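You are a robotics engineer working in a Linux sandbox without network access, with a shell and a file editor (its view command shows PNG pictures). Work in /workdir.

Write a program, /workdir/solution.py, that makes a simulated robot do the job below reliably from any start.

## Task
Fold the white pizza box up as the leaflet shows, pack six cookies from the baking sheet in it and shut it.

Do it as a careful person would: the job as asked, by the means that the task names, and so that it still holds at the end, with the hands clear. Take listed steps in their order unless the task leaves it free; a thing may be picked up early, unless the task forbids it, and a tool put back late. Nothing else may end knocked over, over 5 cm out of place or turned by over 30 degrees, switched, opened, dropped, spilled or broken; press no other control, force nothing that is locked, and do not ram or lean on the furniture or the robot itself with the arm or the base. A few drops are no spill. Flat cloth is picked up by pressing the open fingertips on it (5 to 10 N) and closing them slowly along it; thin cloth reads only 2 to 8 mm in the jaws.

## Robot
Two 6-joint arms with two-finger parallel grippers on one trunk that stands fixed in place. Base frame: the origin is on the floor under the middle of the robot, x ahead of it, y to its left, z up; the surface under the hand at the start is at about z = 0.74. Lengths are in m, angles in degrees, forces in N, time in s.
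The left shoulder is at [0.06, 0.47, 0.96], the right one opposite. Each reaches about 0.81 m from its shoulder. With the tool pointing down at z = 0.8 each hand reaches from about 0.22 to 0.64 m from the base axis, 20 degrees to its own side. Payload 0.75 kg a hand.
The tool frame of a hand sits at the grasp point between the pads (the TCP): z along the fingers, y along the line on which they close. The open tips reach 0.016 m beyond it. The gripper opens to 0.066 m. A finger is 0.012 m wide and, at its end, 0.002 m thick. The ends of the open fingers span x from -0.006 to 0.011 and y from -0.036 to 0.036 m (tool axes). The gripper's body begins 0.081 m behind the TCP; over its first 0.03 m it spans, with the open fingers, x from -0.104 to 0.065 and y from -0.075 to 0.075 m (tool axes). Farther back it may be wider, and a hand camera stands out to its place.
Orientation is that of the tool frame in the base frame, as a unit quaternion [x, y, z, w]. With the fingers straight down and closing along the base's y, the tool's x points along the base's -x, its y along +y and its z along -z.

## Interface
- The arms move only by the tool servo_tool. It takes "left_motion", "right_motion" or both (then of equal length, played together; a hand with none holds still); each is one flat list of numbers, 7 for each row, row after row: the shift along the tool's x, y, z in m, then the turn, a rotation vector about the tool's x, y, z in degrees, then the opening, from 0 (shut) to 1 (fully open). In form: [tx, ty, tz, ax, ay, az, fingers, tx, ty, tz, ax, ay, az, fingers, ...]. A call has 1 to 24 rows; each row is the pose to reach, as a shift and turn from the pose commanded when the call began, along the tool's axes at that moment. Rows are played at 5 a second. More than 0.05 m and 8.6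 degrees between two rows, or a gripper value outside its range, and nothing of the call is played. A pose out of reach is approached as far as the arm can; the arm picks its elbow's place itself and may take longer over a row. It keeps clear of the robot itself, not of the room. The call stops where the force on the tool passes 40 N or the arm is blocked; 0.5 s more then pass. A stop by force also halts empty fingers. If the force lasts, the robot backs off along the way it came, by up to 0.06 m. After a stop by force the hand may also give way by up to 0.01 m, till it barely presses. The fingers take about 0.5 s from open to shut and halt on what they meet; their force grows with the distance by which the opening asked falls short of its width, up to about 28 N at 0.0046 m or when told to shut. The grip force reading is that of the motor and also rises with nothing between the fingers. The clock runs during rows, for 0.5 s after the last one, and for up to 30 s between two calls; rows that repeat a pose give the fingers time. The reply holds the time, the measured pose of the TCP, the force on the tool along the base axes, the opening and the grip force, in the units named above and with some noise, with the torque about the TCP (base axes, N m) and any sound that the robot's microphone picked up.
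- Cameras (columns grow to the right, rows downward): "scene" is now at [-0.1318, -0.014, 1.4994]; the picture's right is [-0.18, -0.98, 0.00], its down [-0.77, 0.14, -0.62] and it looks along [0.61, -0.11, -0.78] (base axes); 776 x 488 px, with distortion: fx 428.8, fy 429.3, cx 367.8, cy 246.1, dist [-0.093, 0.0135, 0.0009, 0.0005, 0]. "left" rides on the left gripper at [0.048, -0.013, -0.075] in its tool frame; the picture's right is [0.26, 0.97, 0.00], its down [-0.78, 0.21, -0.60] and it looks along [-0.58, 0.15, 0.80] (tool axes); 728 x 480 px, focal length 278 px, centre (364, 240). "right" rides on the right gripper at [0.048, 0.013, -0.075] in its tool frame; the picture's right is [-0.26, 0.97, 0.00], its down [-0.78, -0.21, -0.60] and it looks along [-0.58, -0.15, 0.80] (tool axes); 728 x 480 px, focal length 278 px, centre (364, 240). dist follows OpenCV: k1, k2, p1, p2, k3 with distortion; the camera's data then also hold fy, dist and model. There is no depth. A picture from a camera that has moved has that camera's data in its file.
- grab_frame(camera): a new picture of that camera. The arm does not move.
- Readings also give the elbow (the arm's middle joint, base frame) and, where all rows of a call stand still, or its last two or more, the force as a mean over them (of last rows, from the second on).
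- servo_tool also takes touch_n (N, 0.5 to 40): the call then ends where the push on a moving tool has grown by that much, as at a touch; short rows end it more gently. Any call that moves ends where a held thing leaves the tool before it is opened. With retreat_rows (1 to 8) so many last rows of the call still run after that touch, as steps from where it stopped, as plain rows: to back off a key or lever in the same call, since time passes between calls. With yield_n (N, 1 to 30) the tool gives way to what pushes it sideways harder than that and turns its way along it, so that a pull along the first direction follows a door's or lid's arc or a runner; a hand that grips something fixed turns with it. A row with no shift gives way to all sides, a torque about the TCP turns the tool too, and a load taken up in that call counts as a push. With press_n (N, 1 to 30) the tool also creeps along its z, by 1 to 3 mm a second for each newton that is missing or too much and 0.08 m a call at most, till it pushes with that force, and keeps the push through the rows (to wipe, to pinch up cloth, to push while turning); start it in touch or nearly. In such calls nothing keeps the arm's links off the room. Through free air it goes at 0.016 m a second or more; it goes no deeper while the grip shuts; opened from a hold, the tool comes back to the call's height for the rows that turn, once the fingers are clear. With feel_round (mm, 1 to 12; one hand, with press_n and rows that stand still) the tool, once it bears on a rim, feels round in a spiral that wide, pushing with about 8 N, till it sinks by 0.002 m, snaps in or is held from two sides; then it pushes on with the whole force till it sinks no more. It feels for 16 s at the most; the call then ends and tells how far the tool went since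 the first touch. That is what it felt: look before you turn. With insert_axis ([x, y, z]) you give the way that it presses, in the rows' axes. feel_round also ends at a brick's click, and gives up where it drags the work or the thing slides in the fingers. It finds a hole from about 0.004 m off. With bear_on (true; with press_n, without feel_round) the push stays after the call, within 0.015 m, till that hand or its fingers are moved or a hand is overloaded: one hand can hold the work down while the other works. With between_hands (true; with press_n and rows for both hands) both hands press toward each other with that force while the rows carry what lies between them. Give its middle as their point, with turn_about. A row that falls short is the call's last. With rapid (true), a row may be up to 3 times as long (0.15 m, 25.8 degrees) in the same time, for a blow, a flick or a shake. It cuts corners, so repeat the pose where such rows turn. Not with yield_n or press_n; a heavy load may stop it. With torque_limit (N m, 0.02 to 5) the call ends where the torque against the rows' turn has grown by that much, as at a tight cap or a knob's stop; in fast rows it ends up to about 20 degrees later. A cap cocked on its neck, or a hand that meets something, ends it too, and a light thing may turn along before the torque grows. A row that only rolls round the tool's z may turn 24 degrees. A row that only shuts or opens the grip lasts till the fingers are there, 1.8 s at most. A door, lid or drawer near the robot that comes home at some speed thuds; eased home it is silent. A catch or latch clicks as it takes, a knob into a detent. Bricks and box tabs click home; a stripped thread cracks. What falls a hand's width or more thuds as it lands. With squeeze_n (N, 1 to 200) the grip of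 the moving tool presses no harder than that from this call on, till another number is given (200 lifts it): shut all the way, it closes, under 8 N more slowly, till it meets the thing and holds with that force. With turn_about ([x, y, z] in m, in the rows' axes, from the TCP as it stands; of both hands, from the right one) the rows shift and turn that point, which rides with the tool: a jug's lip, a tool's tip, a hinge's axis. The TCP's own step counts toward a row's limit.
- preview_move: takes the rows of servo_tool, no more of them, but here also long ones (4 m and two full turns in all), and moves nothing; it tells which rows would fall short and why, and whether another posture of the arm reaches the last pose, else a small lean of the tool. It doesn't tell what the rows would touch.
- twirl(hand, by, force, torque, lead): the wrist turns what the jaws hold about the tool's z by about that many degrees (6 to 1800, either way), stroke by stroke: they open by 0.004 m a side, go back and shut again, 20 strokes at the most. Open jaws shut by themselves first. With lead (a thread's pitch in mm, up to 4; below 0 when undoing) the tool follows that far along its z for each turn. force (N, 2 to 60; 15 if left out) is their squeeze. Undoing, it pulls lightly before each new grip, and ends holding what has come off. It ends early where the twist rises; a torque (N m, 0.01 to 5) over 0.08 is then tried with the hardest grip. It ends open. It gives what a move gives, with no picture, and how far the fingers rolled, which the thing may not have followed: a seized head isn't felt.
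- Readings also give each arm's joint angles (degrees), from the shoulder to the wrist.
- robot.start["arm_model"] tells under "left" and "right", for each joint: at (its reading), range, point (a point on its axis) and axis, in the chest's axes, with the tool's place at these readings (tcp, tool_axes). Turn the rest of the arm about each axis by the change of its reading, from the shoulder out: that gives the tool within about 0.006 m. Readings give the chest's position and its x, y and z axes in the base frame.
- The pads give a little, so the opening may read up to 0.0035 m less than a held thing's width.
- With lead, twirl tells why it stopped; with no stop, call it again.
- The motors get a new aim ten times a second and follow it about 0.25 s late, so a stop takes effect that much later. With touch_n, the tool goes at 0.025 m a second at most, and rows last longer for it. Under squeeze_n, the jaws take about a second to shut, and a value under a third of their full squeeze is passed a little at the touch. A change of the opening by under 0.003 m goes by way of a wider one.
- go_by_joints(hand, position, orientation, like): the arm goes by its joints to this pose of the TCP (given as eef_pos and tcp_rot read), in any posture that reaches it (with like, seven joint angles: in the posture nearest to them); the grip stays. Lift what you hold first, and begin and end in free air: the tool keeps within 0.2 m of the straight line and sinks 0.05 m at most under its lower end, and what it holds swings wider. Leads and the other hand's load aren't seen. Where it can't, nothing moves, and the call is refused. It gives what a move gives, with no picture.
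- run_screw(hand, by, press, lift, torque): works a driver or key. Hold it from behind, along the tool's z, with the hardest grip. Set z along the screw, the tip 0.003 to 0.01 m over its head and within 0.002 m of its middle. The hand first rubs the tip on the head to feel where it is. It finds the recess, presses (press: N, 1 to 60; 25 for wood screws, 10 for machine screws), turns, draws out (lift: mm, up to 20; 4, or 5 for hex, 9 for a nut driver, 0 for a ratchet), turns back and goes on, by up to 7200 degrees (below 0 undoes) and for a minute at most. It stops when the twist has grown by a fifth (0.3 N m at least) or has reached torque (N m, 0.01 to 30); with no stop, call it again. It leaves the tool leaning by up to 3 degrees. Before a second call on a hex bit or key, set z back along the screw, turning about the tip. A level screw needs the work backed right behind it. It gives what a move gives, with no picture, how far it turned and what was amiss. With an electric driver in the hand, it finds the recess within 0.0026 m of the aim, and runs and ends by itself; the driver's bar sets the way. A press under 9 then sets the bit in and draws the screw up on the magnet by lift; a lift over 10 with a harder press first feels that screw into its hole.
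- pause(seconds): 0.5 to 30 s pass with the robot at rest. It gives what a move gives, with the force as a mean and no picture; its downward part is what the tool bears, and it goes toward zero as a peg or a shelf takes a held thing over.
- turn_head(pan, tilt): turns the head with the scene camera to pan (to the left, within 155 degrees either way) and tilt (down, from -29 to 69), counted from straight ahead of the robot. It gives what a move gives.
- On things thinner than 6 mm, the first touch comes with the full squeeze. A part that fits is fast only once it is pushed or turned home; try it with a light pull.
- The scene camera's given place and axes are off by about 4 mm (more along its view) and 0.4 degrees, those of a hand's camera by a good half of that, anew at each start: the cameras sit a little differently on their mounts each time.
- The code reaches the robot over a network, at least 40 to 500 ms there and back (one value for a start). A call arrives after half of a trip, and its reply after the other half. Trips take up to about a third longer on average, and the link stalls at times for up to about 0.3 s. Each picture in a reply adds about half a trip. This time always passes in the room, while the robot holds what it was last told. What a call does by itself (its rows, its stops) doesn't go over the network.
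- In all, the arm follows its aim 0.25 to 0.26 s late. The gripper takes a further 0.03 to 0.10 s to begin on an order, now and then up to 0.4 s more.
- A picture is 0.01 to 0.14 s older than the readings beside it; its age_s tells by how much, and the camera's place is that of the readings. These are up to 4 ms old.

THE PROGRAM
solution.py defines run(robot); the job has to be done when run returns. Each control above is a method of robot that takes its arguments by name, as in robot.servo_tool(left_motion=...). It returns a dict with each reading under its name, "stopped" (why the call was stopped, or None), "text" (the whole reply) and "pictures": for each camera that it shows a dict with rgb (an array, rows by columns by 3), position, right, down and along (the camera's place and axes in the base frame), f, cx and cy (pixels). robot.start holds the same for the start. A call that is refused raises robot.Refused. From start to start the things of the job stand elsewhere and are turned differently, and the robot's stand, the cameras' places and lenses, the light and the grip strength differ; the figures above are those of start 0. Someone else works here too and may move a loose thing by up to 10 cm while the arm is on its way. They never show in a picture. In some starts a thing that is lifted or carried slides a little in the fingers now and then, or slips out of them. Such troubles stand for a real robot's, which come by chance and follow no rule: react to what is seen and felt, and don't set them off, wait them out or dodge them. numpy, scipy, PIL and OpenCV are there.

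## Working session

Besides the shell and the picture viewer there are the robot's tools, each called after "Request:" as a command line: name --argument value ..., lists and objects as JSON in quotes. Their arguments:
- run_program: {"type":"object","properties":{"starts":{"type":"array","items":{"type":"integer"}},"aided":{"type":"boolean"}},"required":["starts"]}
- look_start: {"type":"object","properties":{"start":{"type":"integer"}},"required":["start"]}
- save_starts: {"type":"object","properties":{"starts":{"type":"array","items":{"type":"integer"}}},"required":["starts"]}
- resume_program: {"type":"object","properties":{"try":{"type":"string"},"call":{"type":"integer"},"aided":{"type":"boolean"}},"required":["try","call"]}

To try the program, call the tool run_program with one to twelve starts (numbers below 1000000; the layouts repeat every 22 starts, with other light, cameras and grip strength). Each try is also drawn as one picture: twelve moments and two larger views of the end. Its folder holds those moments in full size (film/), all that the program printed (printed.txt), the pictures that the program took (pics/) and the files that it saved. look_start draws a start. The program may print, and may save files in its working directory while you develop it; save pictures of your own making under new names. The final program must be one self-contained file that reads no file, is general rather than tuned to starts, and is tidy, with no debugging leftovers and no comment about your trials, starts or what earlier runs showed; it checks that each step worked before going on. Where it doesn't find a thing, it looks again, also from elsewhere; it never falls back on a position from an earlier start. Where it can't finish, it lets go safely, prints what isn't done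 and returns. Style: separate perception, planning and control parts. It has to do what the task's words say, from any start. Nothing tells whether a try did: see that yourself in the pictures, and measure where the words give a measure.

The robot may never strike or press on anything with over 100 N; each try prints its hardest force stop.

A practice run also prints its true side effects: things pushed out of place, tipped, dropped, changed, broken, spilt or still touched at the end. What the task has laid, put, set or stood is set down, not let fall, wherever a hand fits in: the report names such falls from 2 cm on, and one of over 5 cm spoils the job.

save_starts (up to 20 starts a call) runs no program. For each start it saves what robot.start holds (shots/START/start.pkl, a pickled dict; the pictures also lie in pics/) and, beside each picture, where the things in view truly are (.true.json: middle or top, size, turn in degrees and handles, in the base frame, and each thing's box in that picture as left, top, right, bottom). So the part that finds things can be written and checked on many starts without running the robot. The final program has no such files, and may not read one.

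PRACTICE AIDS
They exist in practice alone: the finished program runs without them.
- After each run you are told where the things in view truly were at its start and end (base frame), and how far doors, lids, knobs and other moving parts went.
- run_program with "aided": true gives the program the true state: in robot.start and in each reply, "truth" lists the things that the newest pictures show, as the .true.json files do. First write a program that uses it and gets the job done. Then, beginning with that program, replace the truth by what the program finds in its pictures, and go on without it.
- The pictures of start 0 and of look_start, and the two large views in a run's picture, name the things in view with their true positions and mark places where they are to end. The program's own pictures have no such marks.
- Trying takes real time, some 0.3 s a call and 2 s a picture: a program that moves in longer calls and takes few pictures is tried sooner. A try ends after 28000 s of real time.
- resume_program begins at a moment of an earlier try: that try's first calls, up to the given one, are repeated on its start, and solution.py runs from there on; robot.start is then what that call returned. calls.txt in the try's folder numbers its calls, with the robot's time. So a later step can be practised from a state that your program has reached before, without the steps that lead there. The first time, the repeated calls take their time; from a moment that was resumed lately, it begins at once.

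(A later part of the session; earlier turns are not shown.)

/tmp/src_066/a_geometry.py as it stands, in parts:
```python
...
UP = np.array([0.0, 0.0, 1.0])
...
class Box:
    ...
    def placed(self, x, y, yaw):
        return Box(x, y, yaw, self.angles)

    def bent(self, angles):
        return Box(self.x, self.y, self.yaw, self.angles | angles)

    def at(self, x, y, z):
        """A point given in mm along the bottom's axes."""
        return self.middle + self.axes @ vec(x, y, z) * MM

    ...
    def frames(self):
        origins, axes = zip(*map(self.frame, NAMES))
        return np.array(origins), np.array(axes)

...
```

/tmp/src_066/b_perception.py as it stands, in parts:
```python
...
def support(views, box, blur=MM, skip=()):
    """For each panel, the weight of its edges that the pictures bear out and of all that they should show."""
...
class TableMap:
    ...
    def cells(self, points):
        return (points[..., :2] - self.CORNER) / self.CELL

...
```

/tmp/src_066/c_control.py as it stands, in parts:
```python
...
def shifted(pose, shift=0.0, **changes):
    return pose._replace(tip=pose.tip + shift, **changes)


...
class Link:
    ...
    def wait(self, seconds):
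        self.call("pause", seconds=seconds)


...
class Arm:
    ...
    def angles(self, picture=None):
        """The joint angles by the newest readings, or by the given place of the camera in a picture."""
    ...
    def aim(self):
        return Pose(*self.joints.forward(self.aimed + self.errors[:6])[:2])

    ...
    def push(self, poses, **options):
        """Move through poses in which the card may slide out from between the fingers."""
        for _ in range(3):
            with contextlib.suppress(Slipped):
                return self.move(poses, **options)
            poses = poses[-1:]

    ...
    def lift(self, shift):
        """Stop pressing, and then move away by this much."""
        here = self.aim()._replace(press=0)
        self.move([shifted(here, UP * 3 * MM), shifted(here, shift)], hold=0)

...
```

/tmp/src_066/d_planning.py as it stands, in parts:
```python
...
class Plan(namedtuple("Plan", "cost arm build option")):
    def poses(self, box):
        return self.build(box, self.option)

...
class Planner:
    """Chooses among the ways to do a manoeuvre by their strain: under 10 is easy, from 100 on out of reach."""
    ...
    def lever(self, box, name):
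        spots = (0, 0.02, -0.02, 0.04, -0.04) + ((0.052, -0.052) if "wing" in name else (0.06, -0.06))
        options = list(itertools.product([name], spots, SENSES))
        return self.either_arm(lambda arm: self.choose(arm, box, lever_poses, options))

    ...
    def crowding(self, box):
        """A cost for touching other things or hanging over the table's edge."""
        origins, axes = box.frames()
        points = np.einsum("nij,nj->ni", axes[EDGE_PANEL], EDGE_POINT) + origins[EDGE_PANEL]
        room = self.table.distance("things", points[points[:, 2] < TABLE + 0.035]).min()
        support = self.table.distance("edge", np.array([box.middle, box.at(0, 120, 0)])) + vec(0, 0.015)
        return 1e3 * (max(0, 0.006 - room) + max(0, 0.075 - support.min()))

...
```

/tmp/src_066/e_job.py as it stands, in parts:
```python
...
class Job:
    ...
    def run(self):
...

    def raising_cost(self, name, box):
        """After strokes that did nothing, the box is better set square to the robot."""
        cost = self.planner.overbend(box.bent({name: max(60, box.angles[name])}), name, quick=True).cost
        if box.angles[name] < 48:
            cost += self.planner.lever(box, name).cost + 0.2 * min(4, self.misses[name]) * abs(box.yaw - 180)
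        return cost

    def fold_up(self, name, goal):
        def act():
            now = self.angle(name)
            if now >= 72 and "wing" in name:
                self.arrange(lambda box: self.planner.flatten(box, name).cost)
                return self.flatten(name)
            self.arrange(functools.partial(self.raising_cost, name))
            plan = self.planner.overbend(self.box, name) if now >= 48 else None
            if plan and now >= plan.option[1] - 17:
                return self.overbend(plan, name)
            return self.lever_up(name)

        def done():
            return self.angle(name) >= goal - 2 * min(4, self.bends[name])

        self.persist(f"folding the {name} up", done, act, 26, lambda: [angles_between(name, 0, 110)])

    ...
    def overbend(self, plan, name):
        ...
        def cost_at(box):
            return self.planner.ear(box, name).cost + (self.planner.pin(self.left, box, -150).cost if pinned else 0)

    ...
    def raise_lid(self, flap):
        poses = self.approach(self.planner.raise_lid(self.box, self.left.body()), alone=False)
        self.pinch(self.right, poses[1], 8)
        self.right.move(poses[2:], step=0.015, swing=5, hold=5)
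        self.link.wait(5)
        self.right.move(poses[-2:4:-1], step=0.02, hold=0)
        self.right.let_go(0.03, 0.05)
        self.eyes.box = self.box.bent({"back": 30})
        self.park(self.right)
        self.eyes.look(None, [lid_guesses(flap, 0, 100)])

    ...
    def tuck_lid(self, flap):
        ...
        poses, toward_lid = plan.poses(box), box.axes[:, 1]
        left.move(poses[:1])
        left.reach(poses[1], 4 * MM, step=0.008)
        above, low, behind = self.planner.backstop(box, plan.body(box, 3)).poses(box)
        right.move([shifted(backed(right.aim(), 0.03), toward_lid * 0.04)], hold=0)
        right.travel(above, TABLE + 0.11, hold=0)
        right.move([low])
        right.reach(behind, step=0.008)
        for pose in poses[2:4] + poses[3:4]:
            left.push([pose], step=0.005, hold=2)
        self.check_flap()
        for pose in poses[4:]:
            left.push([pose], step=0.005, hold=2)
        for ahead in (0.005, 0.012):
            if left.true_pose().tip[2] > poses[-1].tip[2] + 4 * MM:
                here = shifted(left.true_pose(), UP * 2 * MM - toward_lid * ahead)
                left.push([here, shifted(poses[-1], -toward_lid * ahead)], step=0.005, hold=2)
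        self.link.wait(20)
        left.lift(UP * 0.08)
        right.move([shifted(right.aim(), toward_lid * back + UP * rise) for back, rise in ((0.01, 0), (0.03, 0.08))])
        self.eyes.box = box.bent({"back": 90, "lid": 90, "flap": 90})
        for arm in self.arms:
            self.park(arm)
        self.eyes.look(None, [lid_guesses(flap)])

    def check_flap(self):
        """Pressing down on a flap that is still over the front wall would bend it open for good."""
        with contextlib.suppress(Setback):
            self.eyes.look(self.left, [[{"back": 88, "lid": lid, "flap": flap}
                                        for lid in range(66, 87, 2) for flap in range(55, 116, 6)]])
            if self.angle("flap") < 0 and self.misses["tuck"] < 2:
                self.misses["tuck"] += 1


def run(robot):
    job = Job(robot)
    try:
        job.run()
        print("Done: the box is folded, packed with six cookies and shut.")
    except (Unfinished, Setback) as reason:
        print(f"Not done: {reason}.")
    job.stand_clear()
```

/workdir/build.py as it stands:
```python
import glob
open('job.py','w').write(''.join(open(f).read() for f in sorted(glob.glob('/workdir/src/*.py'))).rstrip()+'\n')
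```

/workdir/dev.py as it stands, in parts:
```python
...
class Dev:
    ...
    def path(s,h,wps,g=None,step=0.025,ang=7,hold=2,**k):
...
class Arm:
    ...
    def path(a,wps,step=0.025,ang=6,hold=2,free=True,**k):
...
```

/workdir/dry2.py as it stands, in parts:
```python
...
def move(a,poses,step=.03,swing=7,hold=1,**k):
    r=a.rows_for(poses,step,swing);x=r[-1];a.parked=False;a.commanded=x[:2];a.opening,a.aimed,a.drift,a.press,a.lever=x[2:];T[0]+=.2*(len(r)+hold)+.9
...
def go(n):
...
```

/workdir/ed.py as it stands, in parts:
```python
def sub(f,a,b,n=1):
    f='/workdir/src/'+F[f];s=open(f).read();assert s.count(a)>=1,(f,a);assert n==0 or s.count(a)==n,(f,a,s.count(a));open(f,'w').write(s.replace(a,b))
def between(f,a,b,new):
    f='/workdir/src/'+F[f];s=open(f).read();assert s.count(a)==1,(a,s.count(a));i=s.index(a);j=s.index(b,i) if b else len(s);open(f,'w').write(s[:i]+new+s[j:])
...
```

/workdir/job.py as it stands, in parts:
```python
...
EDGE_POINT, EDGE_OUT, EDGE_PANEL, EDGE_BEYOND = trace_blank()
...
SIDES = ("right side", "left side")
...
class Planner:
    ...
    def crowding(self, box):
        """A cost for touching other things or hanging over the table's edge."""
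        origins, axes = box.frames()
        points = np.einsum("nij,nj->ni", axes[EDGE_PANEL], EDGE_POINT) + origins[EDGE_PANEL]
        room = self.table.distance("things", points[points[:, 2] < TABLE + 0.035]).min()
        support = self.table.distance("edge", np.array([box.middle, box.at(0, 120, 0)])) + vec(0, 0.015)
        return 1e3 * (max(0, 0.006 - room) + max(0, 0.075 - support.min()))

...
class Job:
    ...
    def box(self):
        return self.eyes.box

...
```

```bash
cd /workdir && grep -v "  L \|seat\|   #" runs/066_start25/log.txt | sed -E 's/\|.*//; s/ +/ /g' | awk '$1>60 && $1<480' | cut -c1-100 | head -70; cat mon2.py
```

```text
 62 look#33 m0.84 (331,-62,144)[-4 2 1] 
 62 sight l [-8 -7 -3][-0.2 -1.6 -0.1] [0.0 0.0 0.0 0.0 0.0 0.0 0.0 0.0]
 65 look#36 m0.84 (331,-62,144)[-4 2 1] 
 65 sight l [3 -1 0][0.4 0.7 0.4] [1.5 -0.4 1.3 -1.1 -2.0 1.3 -2.4 1.9]
 69 look#39 m0.84 (331,-62,144)[-4 2 1] 
 69 sight l [-0 5 3][-0.9 -1.4 0.1] [1.7 1.2 -1.6 -0.9 -0.1 1.8 -1.5 6.4]
 74 look#42 m0.84 (331,-62,144)[-4 2 1] 
 74 sight l [4 1 1][0.1 1.0 0.0] [0.9 0.1 0.5 -1.1 -2.2 1.1 -8.9 3.3]
 74 ## touching down with the left hand
 74 plan lean l ((0,-128,1.5),0,180) c0
 78 sight l [1 2 0][-0.1 -0.1 0.2] [1.0 0.3 -0.1 -0.7 -1.2 1.1 -4.6 2.6]
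 78 look#46l m0.83 (331,-62,144)[-4 2 1] 
 81 tap l -2.4 [-4 7 20]
 81 [0.7 0.1 -0.2 -0.7 -0.9 0.8 0.2 0.5 0.7 0.2 0.0 0.0 -5.2 1.2]
 82 ## folding the left side up
 82 plan both_ends r ((0,80,1.5),0,180) c2
 90 look#53r m0.82 (331,-62,144)[-4 2 1] 
 98 look#58r m0.81 (365,7,145)[-4 2 0] 
 98 plan lever r (ls,0,-1) c0
 103 look#61r m0.83 (365,7,146)[-4 2 1] 
 118 STOP stopped in row 3 (right hand): the force on the tool passed its limit at 40 N (the reading
 119 look#72r m0.83 (364,5,146)[-4 2 0] ls=6/8 
 135 look#82r m0.82 (359,8,147)[-4 3 1] ls=20/22 
 150 look#92r m0.81 (358,8,147)[-4 3 1] ls=35/34 
 167 look#102r m0.77 (358,7,147)[-4 2 -0] ls=68/67 
 167 plan both_ends r (ls,0,-1,0,0) c0
 170 look#105r m0.76 (358,7,147)[-4 2 -0] 
 176 shut r 2.2
 180 look#112r m0.77 (371,-12,157)[-5 3 0] 
 180 plan overbend r (ls,74,140,-0.03,1) c1
 182 look#115r m0.78 (371,-12,157)[-5 3 0] 
 187 shut r 2.0
 217 look#124r m0.77 (377,-15,157)[-4 2 0] ls=83/82 
 217 ## folding the right side up
 217 plan both_ends r (ls,0,-1,0,0) c0
 223 look#127r m0.75 (376,-15,157)[-5 2 0] 
 228 shut r 1.9
 232 look#134r m0.76 (379,-75,150)[-4 2 1] 
 232 plan lever r (rs,0,1) c1
 235 look#137r m0.78 (379,-75,150)[-4 2 1] 
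 250 look#147r m0.76 (389,-81,150)[-5 2 -0] rs=4/4 
 250 plan both_ends r (ls,0,-1,0,0) c0
 256 look#150r m0.73 (389,-81,150)[-5 2 -0] 
 260 shut r 1.9
 264 look#157r m0.77 (373,-82,150)[-5 2 0] 
 264 plan lever r (rs,-0.02,1) c1
 267 look#160r m0.78 (373,-82,150)[-5 2 -0] 
 282 look#170r m0.75 (376,-85,150)[-4 2 -0] rs=20/20 
 298 look#180r m0.74 (381,-89,149)[-5 2 0] rs=32/31 
 298 plan both_ends r (ls,0,-1,0,0) c0
 303 look#183r m0.74 (381,-89,149)[-5 2 0] 
 308 shut r 1.9
 311 look#190r m0.75 (374,-89,150)[-4 3 -0] 
 311 plan lever r (rs,-0.02,1) c1
 314 look#193r m0.74 (374,-89,150)[-4 3 -0] 
 330 look#203r m0.73 (374,-89,150)[-4 3 -0] rs=64/63 
 330 plan overbend r (rs,(63.663),140,-0.03,-1) c1
 333 look#206r m0.72 (374,-90,150)[-4 2 -0] 
 339 shut r 1.8
 368 look#215r m0.68 (374,-90,149)[-4 2 0] rs=83/82 
 368 ## folding the left back ear in
 368 plan lean l ((0,-150,1.5),0,180) c0
 378 look#219l m0.69 (374,-90,149)[-4 2 0] 
 381 plan ear r (lbe,1) c3
 384 look#224r m0.66 (374,-90,149)[-4 2 0] 
 390 shut r 2.3
 408 look#234r m0.66 (375,-90,149)[-4 3 0] lbe=83/86 
 408 ## folding the right back ear in
 410 plan both_ends r (rs,0,1,0,0) c1
 419 look#239r m0.69 (375,-90,149)[-4 3 0] lbe=81/86 
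import sys,cv2,numpy as np,glob
# mon2.py RUN COLS SCALE crop(x,y,w,h|-) names
run=sorted(glob.glob('/workdir/runs/'+sys.argv[1]))[-1];cols=int(sys.argv[2]);sc=float(sys.argv[3]);ims=[]
crop=None if sys.argv[4]=='-' else list(map(int,sys.argv[4].split(',')))
for n in sys.argv[5:]:
    fs=glob.glob(f'{run}/p{int(n):04d}?.jpg') if n.isdigit() else sorted(glob.glob(f'{run}/{n}'))
    for f in fs:
        im=cv2.imread(f);W,H=(crop[2:] if crop else (728,480))
        if crop and f[-5]=='s': im=im[crop[1]:crop[1]+H,crop[0]:crop[0]+W]
        im=cv2.resize(im,(int(W*sc),int(H*sc)),interpolation=cv2.INTER_AREA if im.shape[1]>W*sc else cv2.INTER_CUBIC)
        cv2.putText(im,f.split('/')[-1][:-4],(4,16),0,0.55,(0,255,255),2);ims.append(im)
ims+=[ims[0]*0]*(-len(ims)%cols)
cv2.imwrite('/workdir/v/a.png',np.vstack([np.hstack(ims[i:i+cols]) for i in range(0,len(ims),cols)]))
```

```bash
cd /workdir && grep -v "  L \|seat\|   #" runs/066_start28/log.txt | sed -E 's/\|.*//; s/ +/ /g' | awk '$1>570 && $1<1010' | grep -A3 "##\|both_ends\|STOP" | cut -c1-90 | head -70
```

```text
 584 ## folding the left wing up
 584 plan both_ends r (ls,0,-1,0,0) c1
 594 look#390r m0.75 (344,-159,181)[1 2 -0] lfe=86/90 
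 597 shut r 2.3
 601 look#396r m0.71 (354,-157,170)[2 1 0] iw=89/84 rfe=83/90 lfe=83/90 
--
 690 ## folding the flap up
 690 plan lever r (lf,0,-1) c1
 693 look#456r m0.73 (339,-156,167)[1 2 0] 
 700 STOP stopped in row 3 (right hand): the force on the tool passed its limit at 40 N (t
 701 look#465r m0.72 (338,-156,168)[1 2 1] lf=3/0 
 705 STOP stopped in row 2 (right hand): the force on the tool passed its limit at 45 N (t
 706 look#471r m0.71 (337,-156,168)[0 2 1] lf=3/0 
 721 look#482r m0.71 (340,-141,167)[1 2 0] lf=1/-0 
 736 look#493r m0.70 (347,-127,166)[0 2 0] lf=1/0 
 736 plan both_ends r (ls,0,-1,0,0) c1
 740 look#496r m0.67 (347,-126,167)[-0 3 1] iw=89/85 rfe=82/90 lfe=82/90 
 745 shut r 1.9
 748 look#503r m0.73 (342,-130,179)[1 2 0] rfe=84/90 lfe=84/90 
--
 756 STOP stopped in row 2 (right hand): the force on the tool passed its limit at 40 N (t
 757 look#512r m0.77 (341,-130,179)[0 2 0] lf=2/0 
 772 look#522r m0.76 (344,-130,179)[1 2 -0] lf=2/0 
 788 look#534r m0.76 (347,-120,178)[1 2 0] lf=1/-0 
--
 842 ## folding the right wing up
 842 plan both_ends r (rs,0,1,0,0) c1
 848 look#576r m0.74 (356,-90,177)[1 3 0] rfe=81/90 
 853 shut r 2.1
 857 look#583r m0.76 (430,-89,179)[1 2 0]t1 rfe=84/90 
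--
 900 STOP stopped in row 4 (right hand): the held thing left the tool; the commanded pose 
 902 look#616r m0.75 (456,-84,183)[2 3 -0]t1 rbe=84/89 rlw=63/62 
 902 plan overbend r (rlw,(62.906),136,-0.055,-1) c2
 906 look#619r m0.75 (456,-85,183)[2 2 -0]t1 rbe=84/89 
--
 944 ## placing the tray for packing
 944 ## packing six cookies
 946 look#640 m0.72 (460,-85,183)[1 3 -0] 
 946 count 6 []
 946 cookie r (10, 0, 0) (0, 0, 0) c0/0 [-52 32]
```

```bash
cd /workdir && ls runs/066_start25/p00[0-6]*s.jpg | tr '\n' ' ' | sed 's#runs/066_start25/##g'; python3 mon2.py 066_start25 2 0.85 - 33 52 57 111
```

```text
p0004s.jpg p0006s.jpg p0009s.jpg p0012s.jpg p0015s.jpg p0020s.jpg p0023s.jpg p0026s.jpg p0033s.jpg p0036s.jpg p0039s.jpg p0042s.jpg p0045s.jpg p0052s.jpg p0057s.jpg p0060s.jpg 
```

View /workdir/v/a.png

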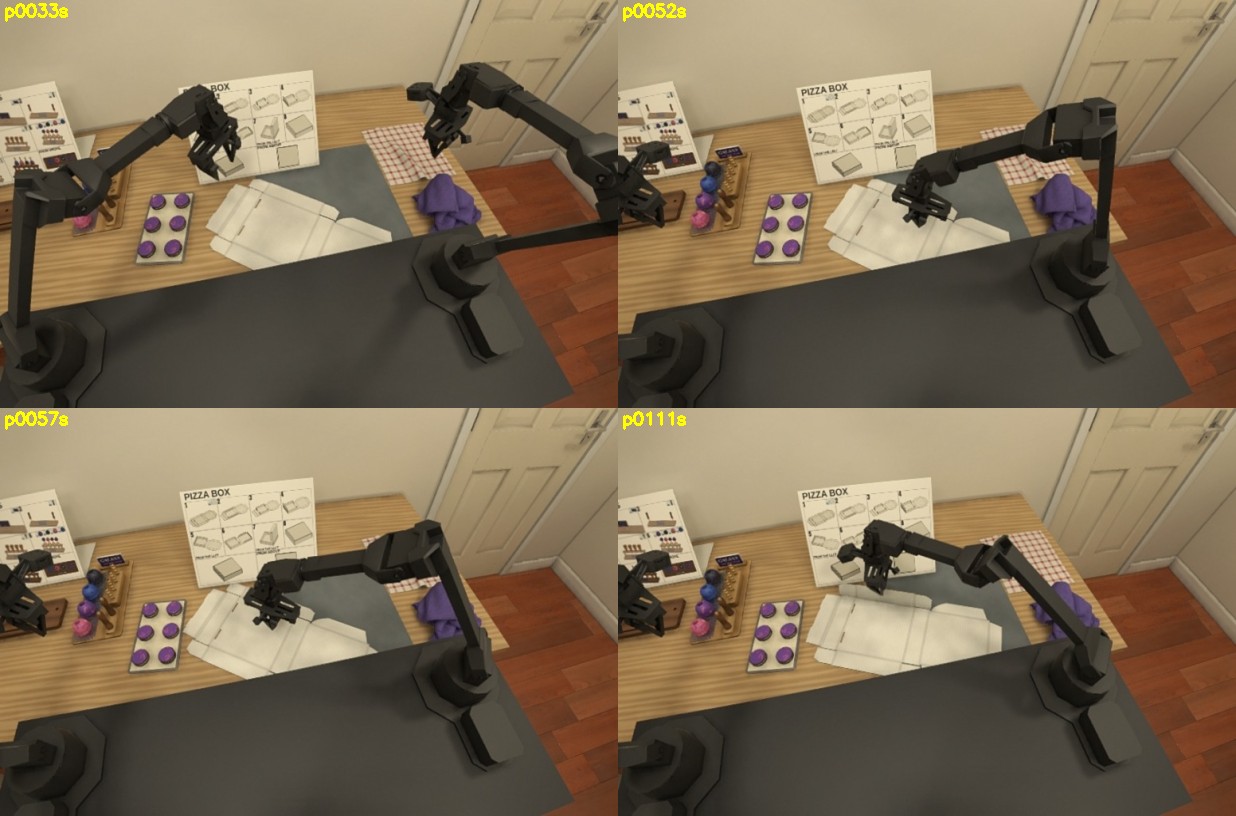

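```bash
cd /workdir && cat > /tmp/pl.py <<'E'
import sys;sys.path.insert(0,'/workdir')
import dry2
from dry2 import *
pl=Planner.place
def o(p,box,cost_at):
    print(box.x,box.y,box.yaw,cost_at(box),p.crowding(box),cost_at.args)
    for x in np.arange(.31,.5,.03):
        print(f'{x:.2f}',' '.join(f'{cost_at(b):3.0f}/{p.crowding(b):<3.0f}' for y in box.y+np.arange(-.21,.1,.03) for b in [box.placed(x,y,box.yaw)]))
    j=cost_at.func.__self__;o=[s for s in SIDES if s!=cost_at.args[0]][0]
    print(o)
    for x in np.arange(.31,.5,.03):
        print(f'{x:.2f}',' '.join(f'{j.raising_cost(o,b):3.0f}/{p.crowding(b):<3.0f}' for y in box.y+np.arange(-.21,.1,.03) for b in [box.placed(x,y,box.yaw)]))
    raise SystemExit
Planner.place=o
go(sys.argv[1])
E
python3 /tmp/pl.py 3; python3 dry2.py 3
```

```text
0.334 -0.065 143.0 1.4016894088353946 30.106643919969812 ('left side',)
0.31   2/74    2/66    2/53    2/53    2/53    2/54    2/54    2/54    1/54    1/55    1/83 
0.34   2/43    2/43    2/21    2/21    2/21    2/22    1/22    1/22    1/22    1/25    1/53 
0.37   2/33    2/25    2/15    2/14    2/10    1/0     1/0     1/0     1/0     1/0     1/25 
0.40   2/40    2/37    2/27    1/14    1/10    1/10    1/10    1/0     1/0     2/14    1/37 
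0.43   2/40    2/33    2/31    1/2     1/14    1/1     1/1     1/14    1/0     1/14  127/42 
0.46   2/43    2/33    2/27    1/17    1/2     1/10    1/10    1/0    25/11  189/14  221/33 
0.49   2/34    2/40    2/37    2/19    1/0     1/0   137/1   191/14  203/1   374/29  429/37 
right side
0.31  86/74   87/66   87/53   87/53   87/53   88/54   88/54   88/54  129/54  145/55  128/83 
0.34   2/43    2/43    2/21    2/21    2/21    1/22    1/22    7/22   63/22  101/25  117/53 
0.37   2/33    2/25    2/15    2/14    2/10    1/0     1/0     1/0     3/0    39/0    70/25 
0.40   2/40    2/37    2/27    2/14    2/10    2/10    1/10    1/0     1/0     1/14   18/37 
0.43   2/40    2/33    2/31    2/2     2/14    1/1     1/1     1/14    1/0     1/14  103/42 
0.46   2/43    2/33    2/27    2/17    1/2     1/10    1/10    1/0     1/11    5/14  167/33 
0.49   2/34    2/40    2/37    2/19    1/0     1/0     1/1     1/14   10/1   139/29  328/37 
3 3s/941s (334,-65,143) ls (370,-65,143) p140 rs p140 lbe earR!12 rbe (400,-95,180) lfe (340,-35,180) earL rfe (370,-65,180) fw roll(0,0.05,1,0)c2/1/5 llw p136 lf p126 rlw (430,-65,180) p136 (415,-35,180) pack cl15/30 cl0/15 cl10/25 cl0/10 cl0/10 cl0/0 shut 0 tuck(12,0,25,-1)c1 bs(10,0,-90)c1
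```

```bash
cd /workdir && cat > /tmp/mp.py <<'E'
import sys;sys.path.insert(0,'/workdir')
import dry2
from dry2 import *
IM=[]
class X(Exception): pass
def cal(j):
    t=j.eyes.table;im=np.dstack([t.table*80,t.standing*255,t.things*255]).astype(np.uint8)
    o,a=j.box.frames();p=np.einsum("nij,nj->ni", a[EDGE_PANEL], EDGE_POINT) + o[EDGE_PANEL]
    for c in np.rint(t.cells(p)).astype(int):
        if 0<=c[0]<170: im[c[0],c[1]]=(255,255,255)
    IM.append(cv2.resize(im[::-1,::-1][30:,40:350],None,fx=1.5,fy=1.5,interpolation=0));raise X
Job.calibrate=cal
for n in (3,2,6,8,9,15,1,17,20):
    try: go(n)
    except X: pass
cv2.imwrite('/workdir/v/a.png',np.vstack([np.hstack(IM[i:i+3]) for i in (0,3,6)]))
E
python3 /tmp/mp.py
```

```text
(no output)
```

View /workdir/v/a.png

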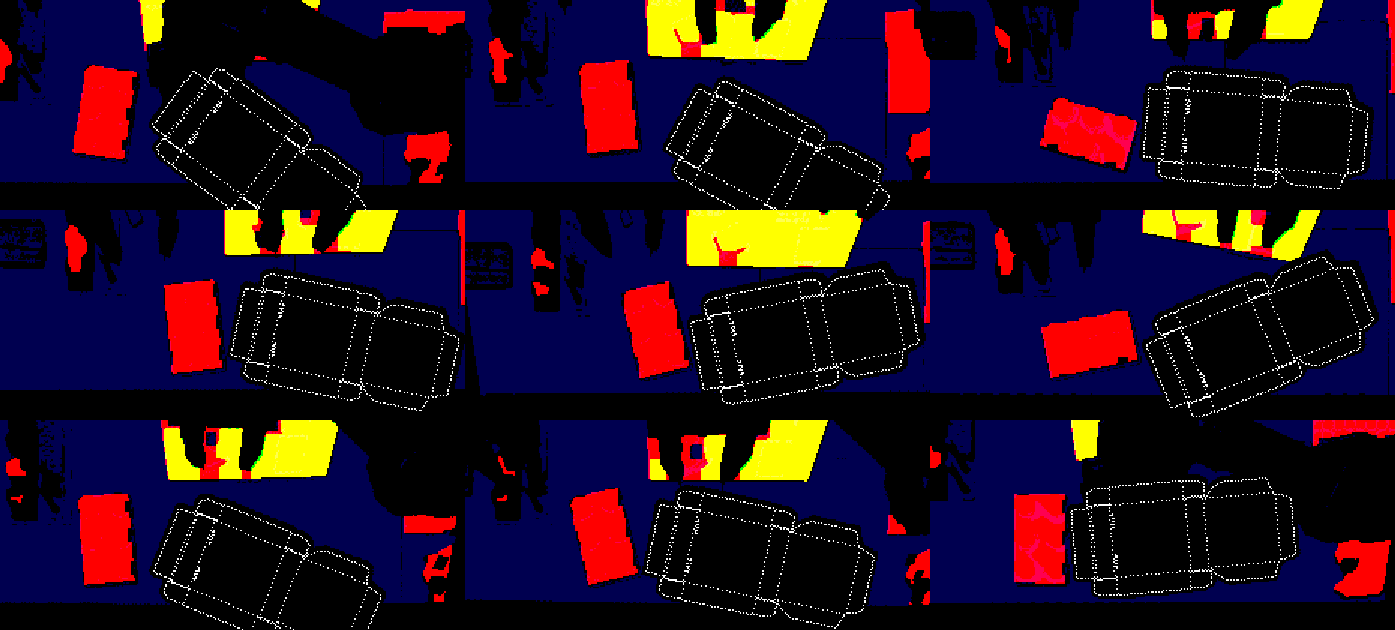

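```bash
cd /workdir && PYTHONPATH=/workdir python3 - <<'E'
from ed import *
sub('d','''        """A cost for touching other things or hanging over the table's edge."""''','''        """A cost for coming near other things or hanging over the table's edge."""''')
sub('d','return 1e3 * (max(0, 0.006 - room) + max(0, 0.075 - support.min()))','return 1e3 * (max(0, 0.006 - room) + 0.3 * max(0, 0.022 - room) + max(0, 0.075 - support.min()))')
between('e','    def raising_cost(','    def fold_up(','''    def raising_cost(self, name, box):
        """After strokes that did nothing, the box is better set square to the robot.

        Strokes on the lid's flap make the box creep toward its front, so it needs room there.
        """
        cost = self.planner.overbend(box.bent({name: max(60, box.angles[name])}), name, quick=True).cost
        if box.angles[name] < 48:
            cost += self.planner.lever(box, name).cost + 0.2 * min(4, self.misses[name]) * abs(box.yaw - 180)
            if name == "flap":
                cost += self.planner.crowding(box.placed(*box.at(0, -20, 0)[:2], box.yaw))
        return cost

''')
sub('e','''        for pose in poses[2:4] + poses[3:4]:
            left.push([pose], step=0.005, hold=2)
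        self.check_flap()
        for pose in poses[4:]:
''','''        for pose in poses[2:4] + poses[3:]:
''')
sub('e','''        self.link.wait(20)
        left.lift(UP * 0.08)
        right.move([shifted(right.aim(), toward_lid * back + UP * rise) for back, rise in ((0.01, 0), (0.03, 0.08))])
''','''        self.link.wait(5)
        right.move([shifted(right.aim(), toward_lid * back + UP * rise) for back, rise in ((0.01, 0), (0.03, 0.08))])
        left.push([left.aim()._replace(press=5)], hold=2)
        self.link.wait(20)
        left.lift(UP * 0.08)
''')
between('e','\n    def check_flap(','\n\ndef run(robot)','')
E
python3 build.py; tail -32 src/e_job.py; cat ed.py; (timeout 560 python3 dry2.py 0 1 2 3 4 5 6 7 8 9 10 > /tmp/d1 & timeout 560 python3 dry2.py 11 12 13 14 15 16 17 18 19 20 21 >/tmp/d2; wait); cat /tmp/d1 /tmp/d2 | sed -E 's/ p1[0-9]+//g; s/ bs\(.*//; s/ c[lr][0-9]+\/[0-9]+( |$)/ /g; s/ c[lr][0-9]+\/[0-9]+( |$)/ /g'
```

```text
        left.move(poses[:1])
        left.reach(poses[1], 4 * MM, step=0.008)
        above, low, behind = self.planner.backstop(box, plan.body(box, 3)).poses(box)
        right.move([shifted(backed(right.aim(), 0.03), toward_lid * 0.04)], hold=0)
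        right.travel(above, TABLE + 0.11, hold=0)
        right.move([low])
        right.reach(behind, step=0.008)
        for pose in poses[2:4] + poses[3:]:
            left.push([pose], step=0.005, hold=2)
        for ahead in (0.005, 0.012):
            if left.true_pose().tip[2] > poses[-1].tip[2] + 4 * MM:
                here = shifted(left.true_pose(), UP * 2 * MM - toward_lid * ahead)
                left.push([here, shifted(poses[-1], -toward_lid * ahead)], step=0.005, hold=2)
        self.link.wait(5)
        right.move([shifted(right.aim(), toward_lid * back + UP * rise) for back, rise in ((0.01, 0), (0.03, 0.08))])
        left.push([left.aim()._replace(press=5)], hold=2)
        self.link.wait(20)
        left.lift(UP * 0.08)
        self.eyes.box = box.bent({"back": 90, "lid": 90, "flap": 90})
        for arm in self.arms:
            self.park(arm)
        self.eyes.look(None, [lid_guesses(flap)])


def run(robot):
    job = Job(robot)
    try:
        job.run()
        print("Done: the box is folded, packed with six cookies and shut.")
    except (Unfinished, Setback) as reason:
        print(f"Not done: {reason}.")
    job.stand_clear()
def sub(f,a,b,n=1):
    f='/workdir/src/'+F[f];s=open(f).read();assert s.count(a)>=1,(f,a);assert n==0 or s.count(a)==n,(f,a,s.count(a));open(f,'w').write(s.replace(a,b))
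def between(f,a,b,new):
    f='/workdir/src/'+F[f];s=open(f).read();assert s.count(a)==1,(a,s.count(a));i=s.index(a);j=s.index(b,i) if b else len(s);open(f,'w').write(s[:i]+new+s[j:])
F=dict(a='a_geometry.py',b='b_perception.py',c='c_control.py',d='d_planning.py',e='e_job.py')
0 6s/956s (443,-223,199) rs ls (400,-223,180) lbe rbe lfe (385,-238,180) rfe fw (340,-148,180) roll(0,0.05,1,0)c2/1/1 llw (340,-88,180) lf rlw (430,-88,180) pack cl0/10 cl0/10 shut 0 tuck(12,0,25,-1)c1
1 5s/921s (322,-74,158) ls (340,-74,158) rs (430,-119,180) lbe rbe lfe (340,-44,180) earL rfe (370,-74,180) fw roll(0,0.05,1,0)c2/1/1 llw lf rlw (430,-74,180) pack cl20/35!1/13 cl20/35!0/13 shut 0 tuck(12,0,25,-1)c1
2 6s/1021s (307,-201,152) ls (355,-186,152) rs (370,-186,150) lbe rbe (370,-156,180) lfe (325,-171,180) rfe (370,-156,180) fw (340,-141,180) roll(0,0.05,1,0)c2/1/1 llw (340,-96,180) lf rlw (430,-96,180) pack cr0/0 cl15/30 shut 0 tuck(12,0,25,-1)c1
3 3s/943s (334,-65,143) ls (370,-65,143) rs lbe earR!12 rbe (400,-95,180) lfe (340,-35,180) earL rfe (370,-65,180) fw roll(0,0.05,1,0)c2/1/5 llw lf rlw (430,-65,180) (415,-35,180) pack cl0/10 shut 0 tuck(12,0,25,-1)c1
4 4s/959s (381,-119,179) rs (415,-119,179) ls (340,-119,179) lbe rbe (400,-104,180) lfe (340,-44,180) earL rfe (370,-74,180) fw roll(0,0.05,1,0)c2/1/1 llw lf rlw (430,-74,180) pack cl20/35!0/13 cl20/35!1/13 shut 0 tuck(12,0,25,-1)c1
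5 17s/950s (311,-299,203) ls (325,-239,203) rs (430,-269,180) lbe rbe lfe rfe fw (340,-149,180) roll(0,0.05,1,0)c2/1/1 llw (340,-119,175) lf rlw (430,-119,180) pack cl20/35 Sl0/0 shut 0 tuck(12,0,50,-1)c1
6 10s/962s (374,-221,175) ls rs (430,-221,180) lbe rbe lfe (400,-251,180) rfe fw (325,-146,175) roll(0,0.05,1,0)c2/1/1 llw (325,-116,175) lf rlw (430,-116,180) pack Sl0/0 Sl0/0 shut 0 tuck(12,0,50,-1)c1
7 7s/999s (468,-193,178) rs ls (400,-223,180) lbe rbe lfe (385,-238,180) rfe fw (370,-133,180) roll(0,0.05,1,0)c2/1/1 llw (385,-88,180) lf rlw (460,-88,180) pack cr0/0 cl20/35!0/17 shut 0 tuck(12,0,50,-1)c1
8 18s/926s (379,-275,168) ls rs (415,-275,170) lbe rbe lfe rfe fw (370,-290,175) (370,-215,150) roll(0,0.05,1,-30)c2/10/1 rollL!10 llw (385,-185,160) lf rlw (460,-185,170) pack cr5/0 Sl0/0 shut 0 tuck(20,24,50,-1)c1
9 26s/1000s (368,-261,191) ls rs (370,-261,150) lbe rbe (370,-261,185) lfe rfe fw (355,-261,185) (355,-216,150) roll(0,0.05,1,-30)c2/10/1 rollL!10 llw (385,-186,160) lf rlw (385,-246,190) (385,-216,180) pack Sl10/0 cr15/0!10/0 Sl0/0 shut 0 tuck(20,24,50,-1)c2
10 7s/954s (413,-247,149) ls rs lbe rbe (415,-247,180) lfe rfe fw (370,-127,180) roll(0,0.05,1,0)c2/1/1 llw (355,-97,180) lf rlw (430,-97,180) pack cl10/15 cl0/15 shut 0 tuck(12,0,25,-1)c1
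11 23s/1023s (446,-249,192) rs ls (400,-264,180) lbe rbe lfe rfe fw (385,-159,170) roll(0,0.05,1,-15)c2/6/1 llw lf rlw (385,-189,200) (385,-189,185) pack Sl0/0 Sl0/0 Sl0/0 shut 0 tuck(20,12,25,-1)c1
12 10s/992s (399,-96,182) rs (430,-96,182) ls (370,-156,180) lbe rbe lfe (370,-306,180) rfe fw (355,-141,180) roll(0,0.05,1,0)c2/1/1 llw (355,-96,180) lf rlw (430,-96,180) pack cr0/0 cl15/30 shut 0 tuck(12,0,25,-1)c1
13 7s/979s (356,-199,212) rs (415,-154,212) crowd!18 crowd!18 crowd!18 crowd!18 (430,-154,180) ls (370,-154,180) lbe rbe lfe (340,-184,180) rfe (370,-184,180) fw (355,-139,180) roll(0,0.05,1,0)c2/1/1 llw (355,-94,180) lf rlw (430,-94,180) pack cl0/15 cl0/15 shut 0 tuck(12,0,25,-1)c1
14 6s/988s (366,-183,149) ls rs lbe rbe (370,-183,180) lfe (355,-198,180) rfe fw (325,-153,180) roll(0,0.05,1,0)c2/1/1 llw (325,-93,180) lf rlw (430,-93,180) pack cr0/0 cl10/25 shut 0 tuck(12,0,25,-1)c1
15 12s/943s (351,-240,202) ls rs (430,-240,180) lbe rbe lfe (400,-255,180) rfe fw (325,-150,180) roll(0,0.05,1,0)c2/1/1 llw (340,-120,175) lf rlw (430,-120,180) pack cl20/35 Sl0/0 shut 0 tuck(12,0,50,-1)c1
16 5s/943s (461,-64,183) rs (415,-79,183) ls (355,-109,175) lbe rbe (385,-109,180) lfe (340,-34,180) earL rfe (370,-64,180) fw roll(0,0.05,1,0)c2/1/6 llw lf rlw (430,-64,180) pack cl15/30!0/13 cl0/5 shut 0 tuck(12,0,25,-1)c1
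17 8s/1010s (361,-142,168) ls rs (385,-142,155) lbe rbe (385,-142,180) lfe (325,-172,180) rfe (370,-157,180) fw (340,-142,180) roll(0,0.05,1,0)c2/1/1 llw (325,-97,180) lf rlw (430,-97,180) pack cr0/0 cl15/30 shut 0 tuck(12,0,25,-1)c1
18 7s/990s (310,-148,178) ls rs (430,-178,180) lbe rbe lfe (325,-178,180) rfe (370,-163,180) fw (355,-133,180) roll(0,0.05,1,0)c2/1/1 llw (340,-88,180) lf rlw (430,-88,180) pack cr0/0 cl10/25 shut 0 tuck(12,0,25,-1)c1
19 11s/1013s (448,-240,185) rs ls (400,-240,180) lbe rbe lfe rfe fw (385,-120,170) roll(0,0.05,1,0)c2/1/1 llw lf rlw (460,-105,180) pack cr0/0 cl5/20 shut 0 tuck(16,0,50,-1)c1
20 4s/959s (404,-28,185) rs (430,-103,185) ls (355,-103,175) lbe rbe (385,-118,180) lfe (325,-58,180) earL rfe (370,-73,180) fw roll(0,0.05,1,0)c2/1/1 llw lf rlw (430,-73,180) pack cl20/35!0/13 cl20/35!1/12 shut 0 tuck(12,0,25,-1)c1
21 6s/969s (382,-201,147) ls rs lbe rbe (385,-201,180) lfe (370,-216,180) rfe fw (325,-156,180) roll(0,0.05,1,0)c2/1/1 llw (325,-96,180) lf rlw (430,-96,180) pack cl0/15 cl0/15 shut 0 tuck(12,0,25,-1)c1
```

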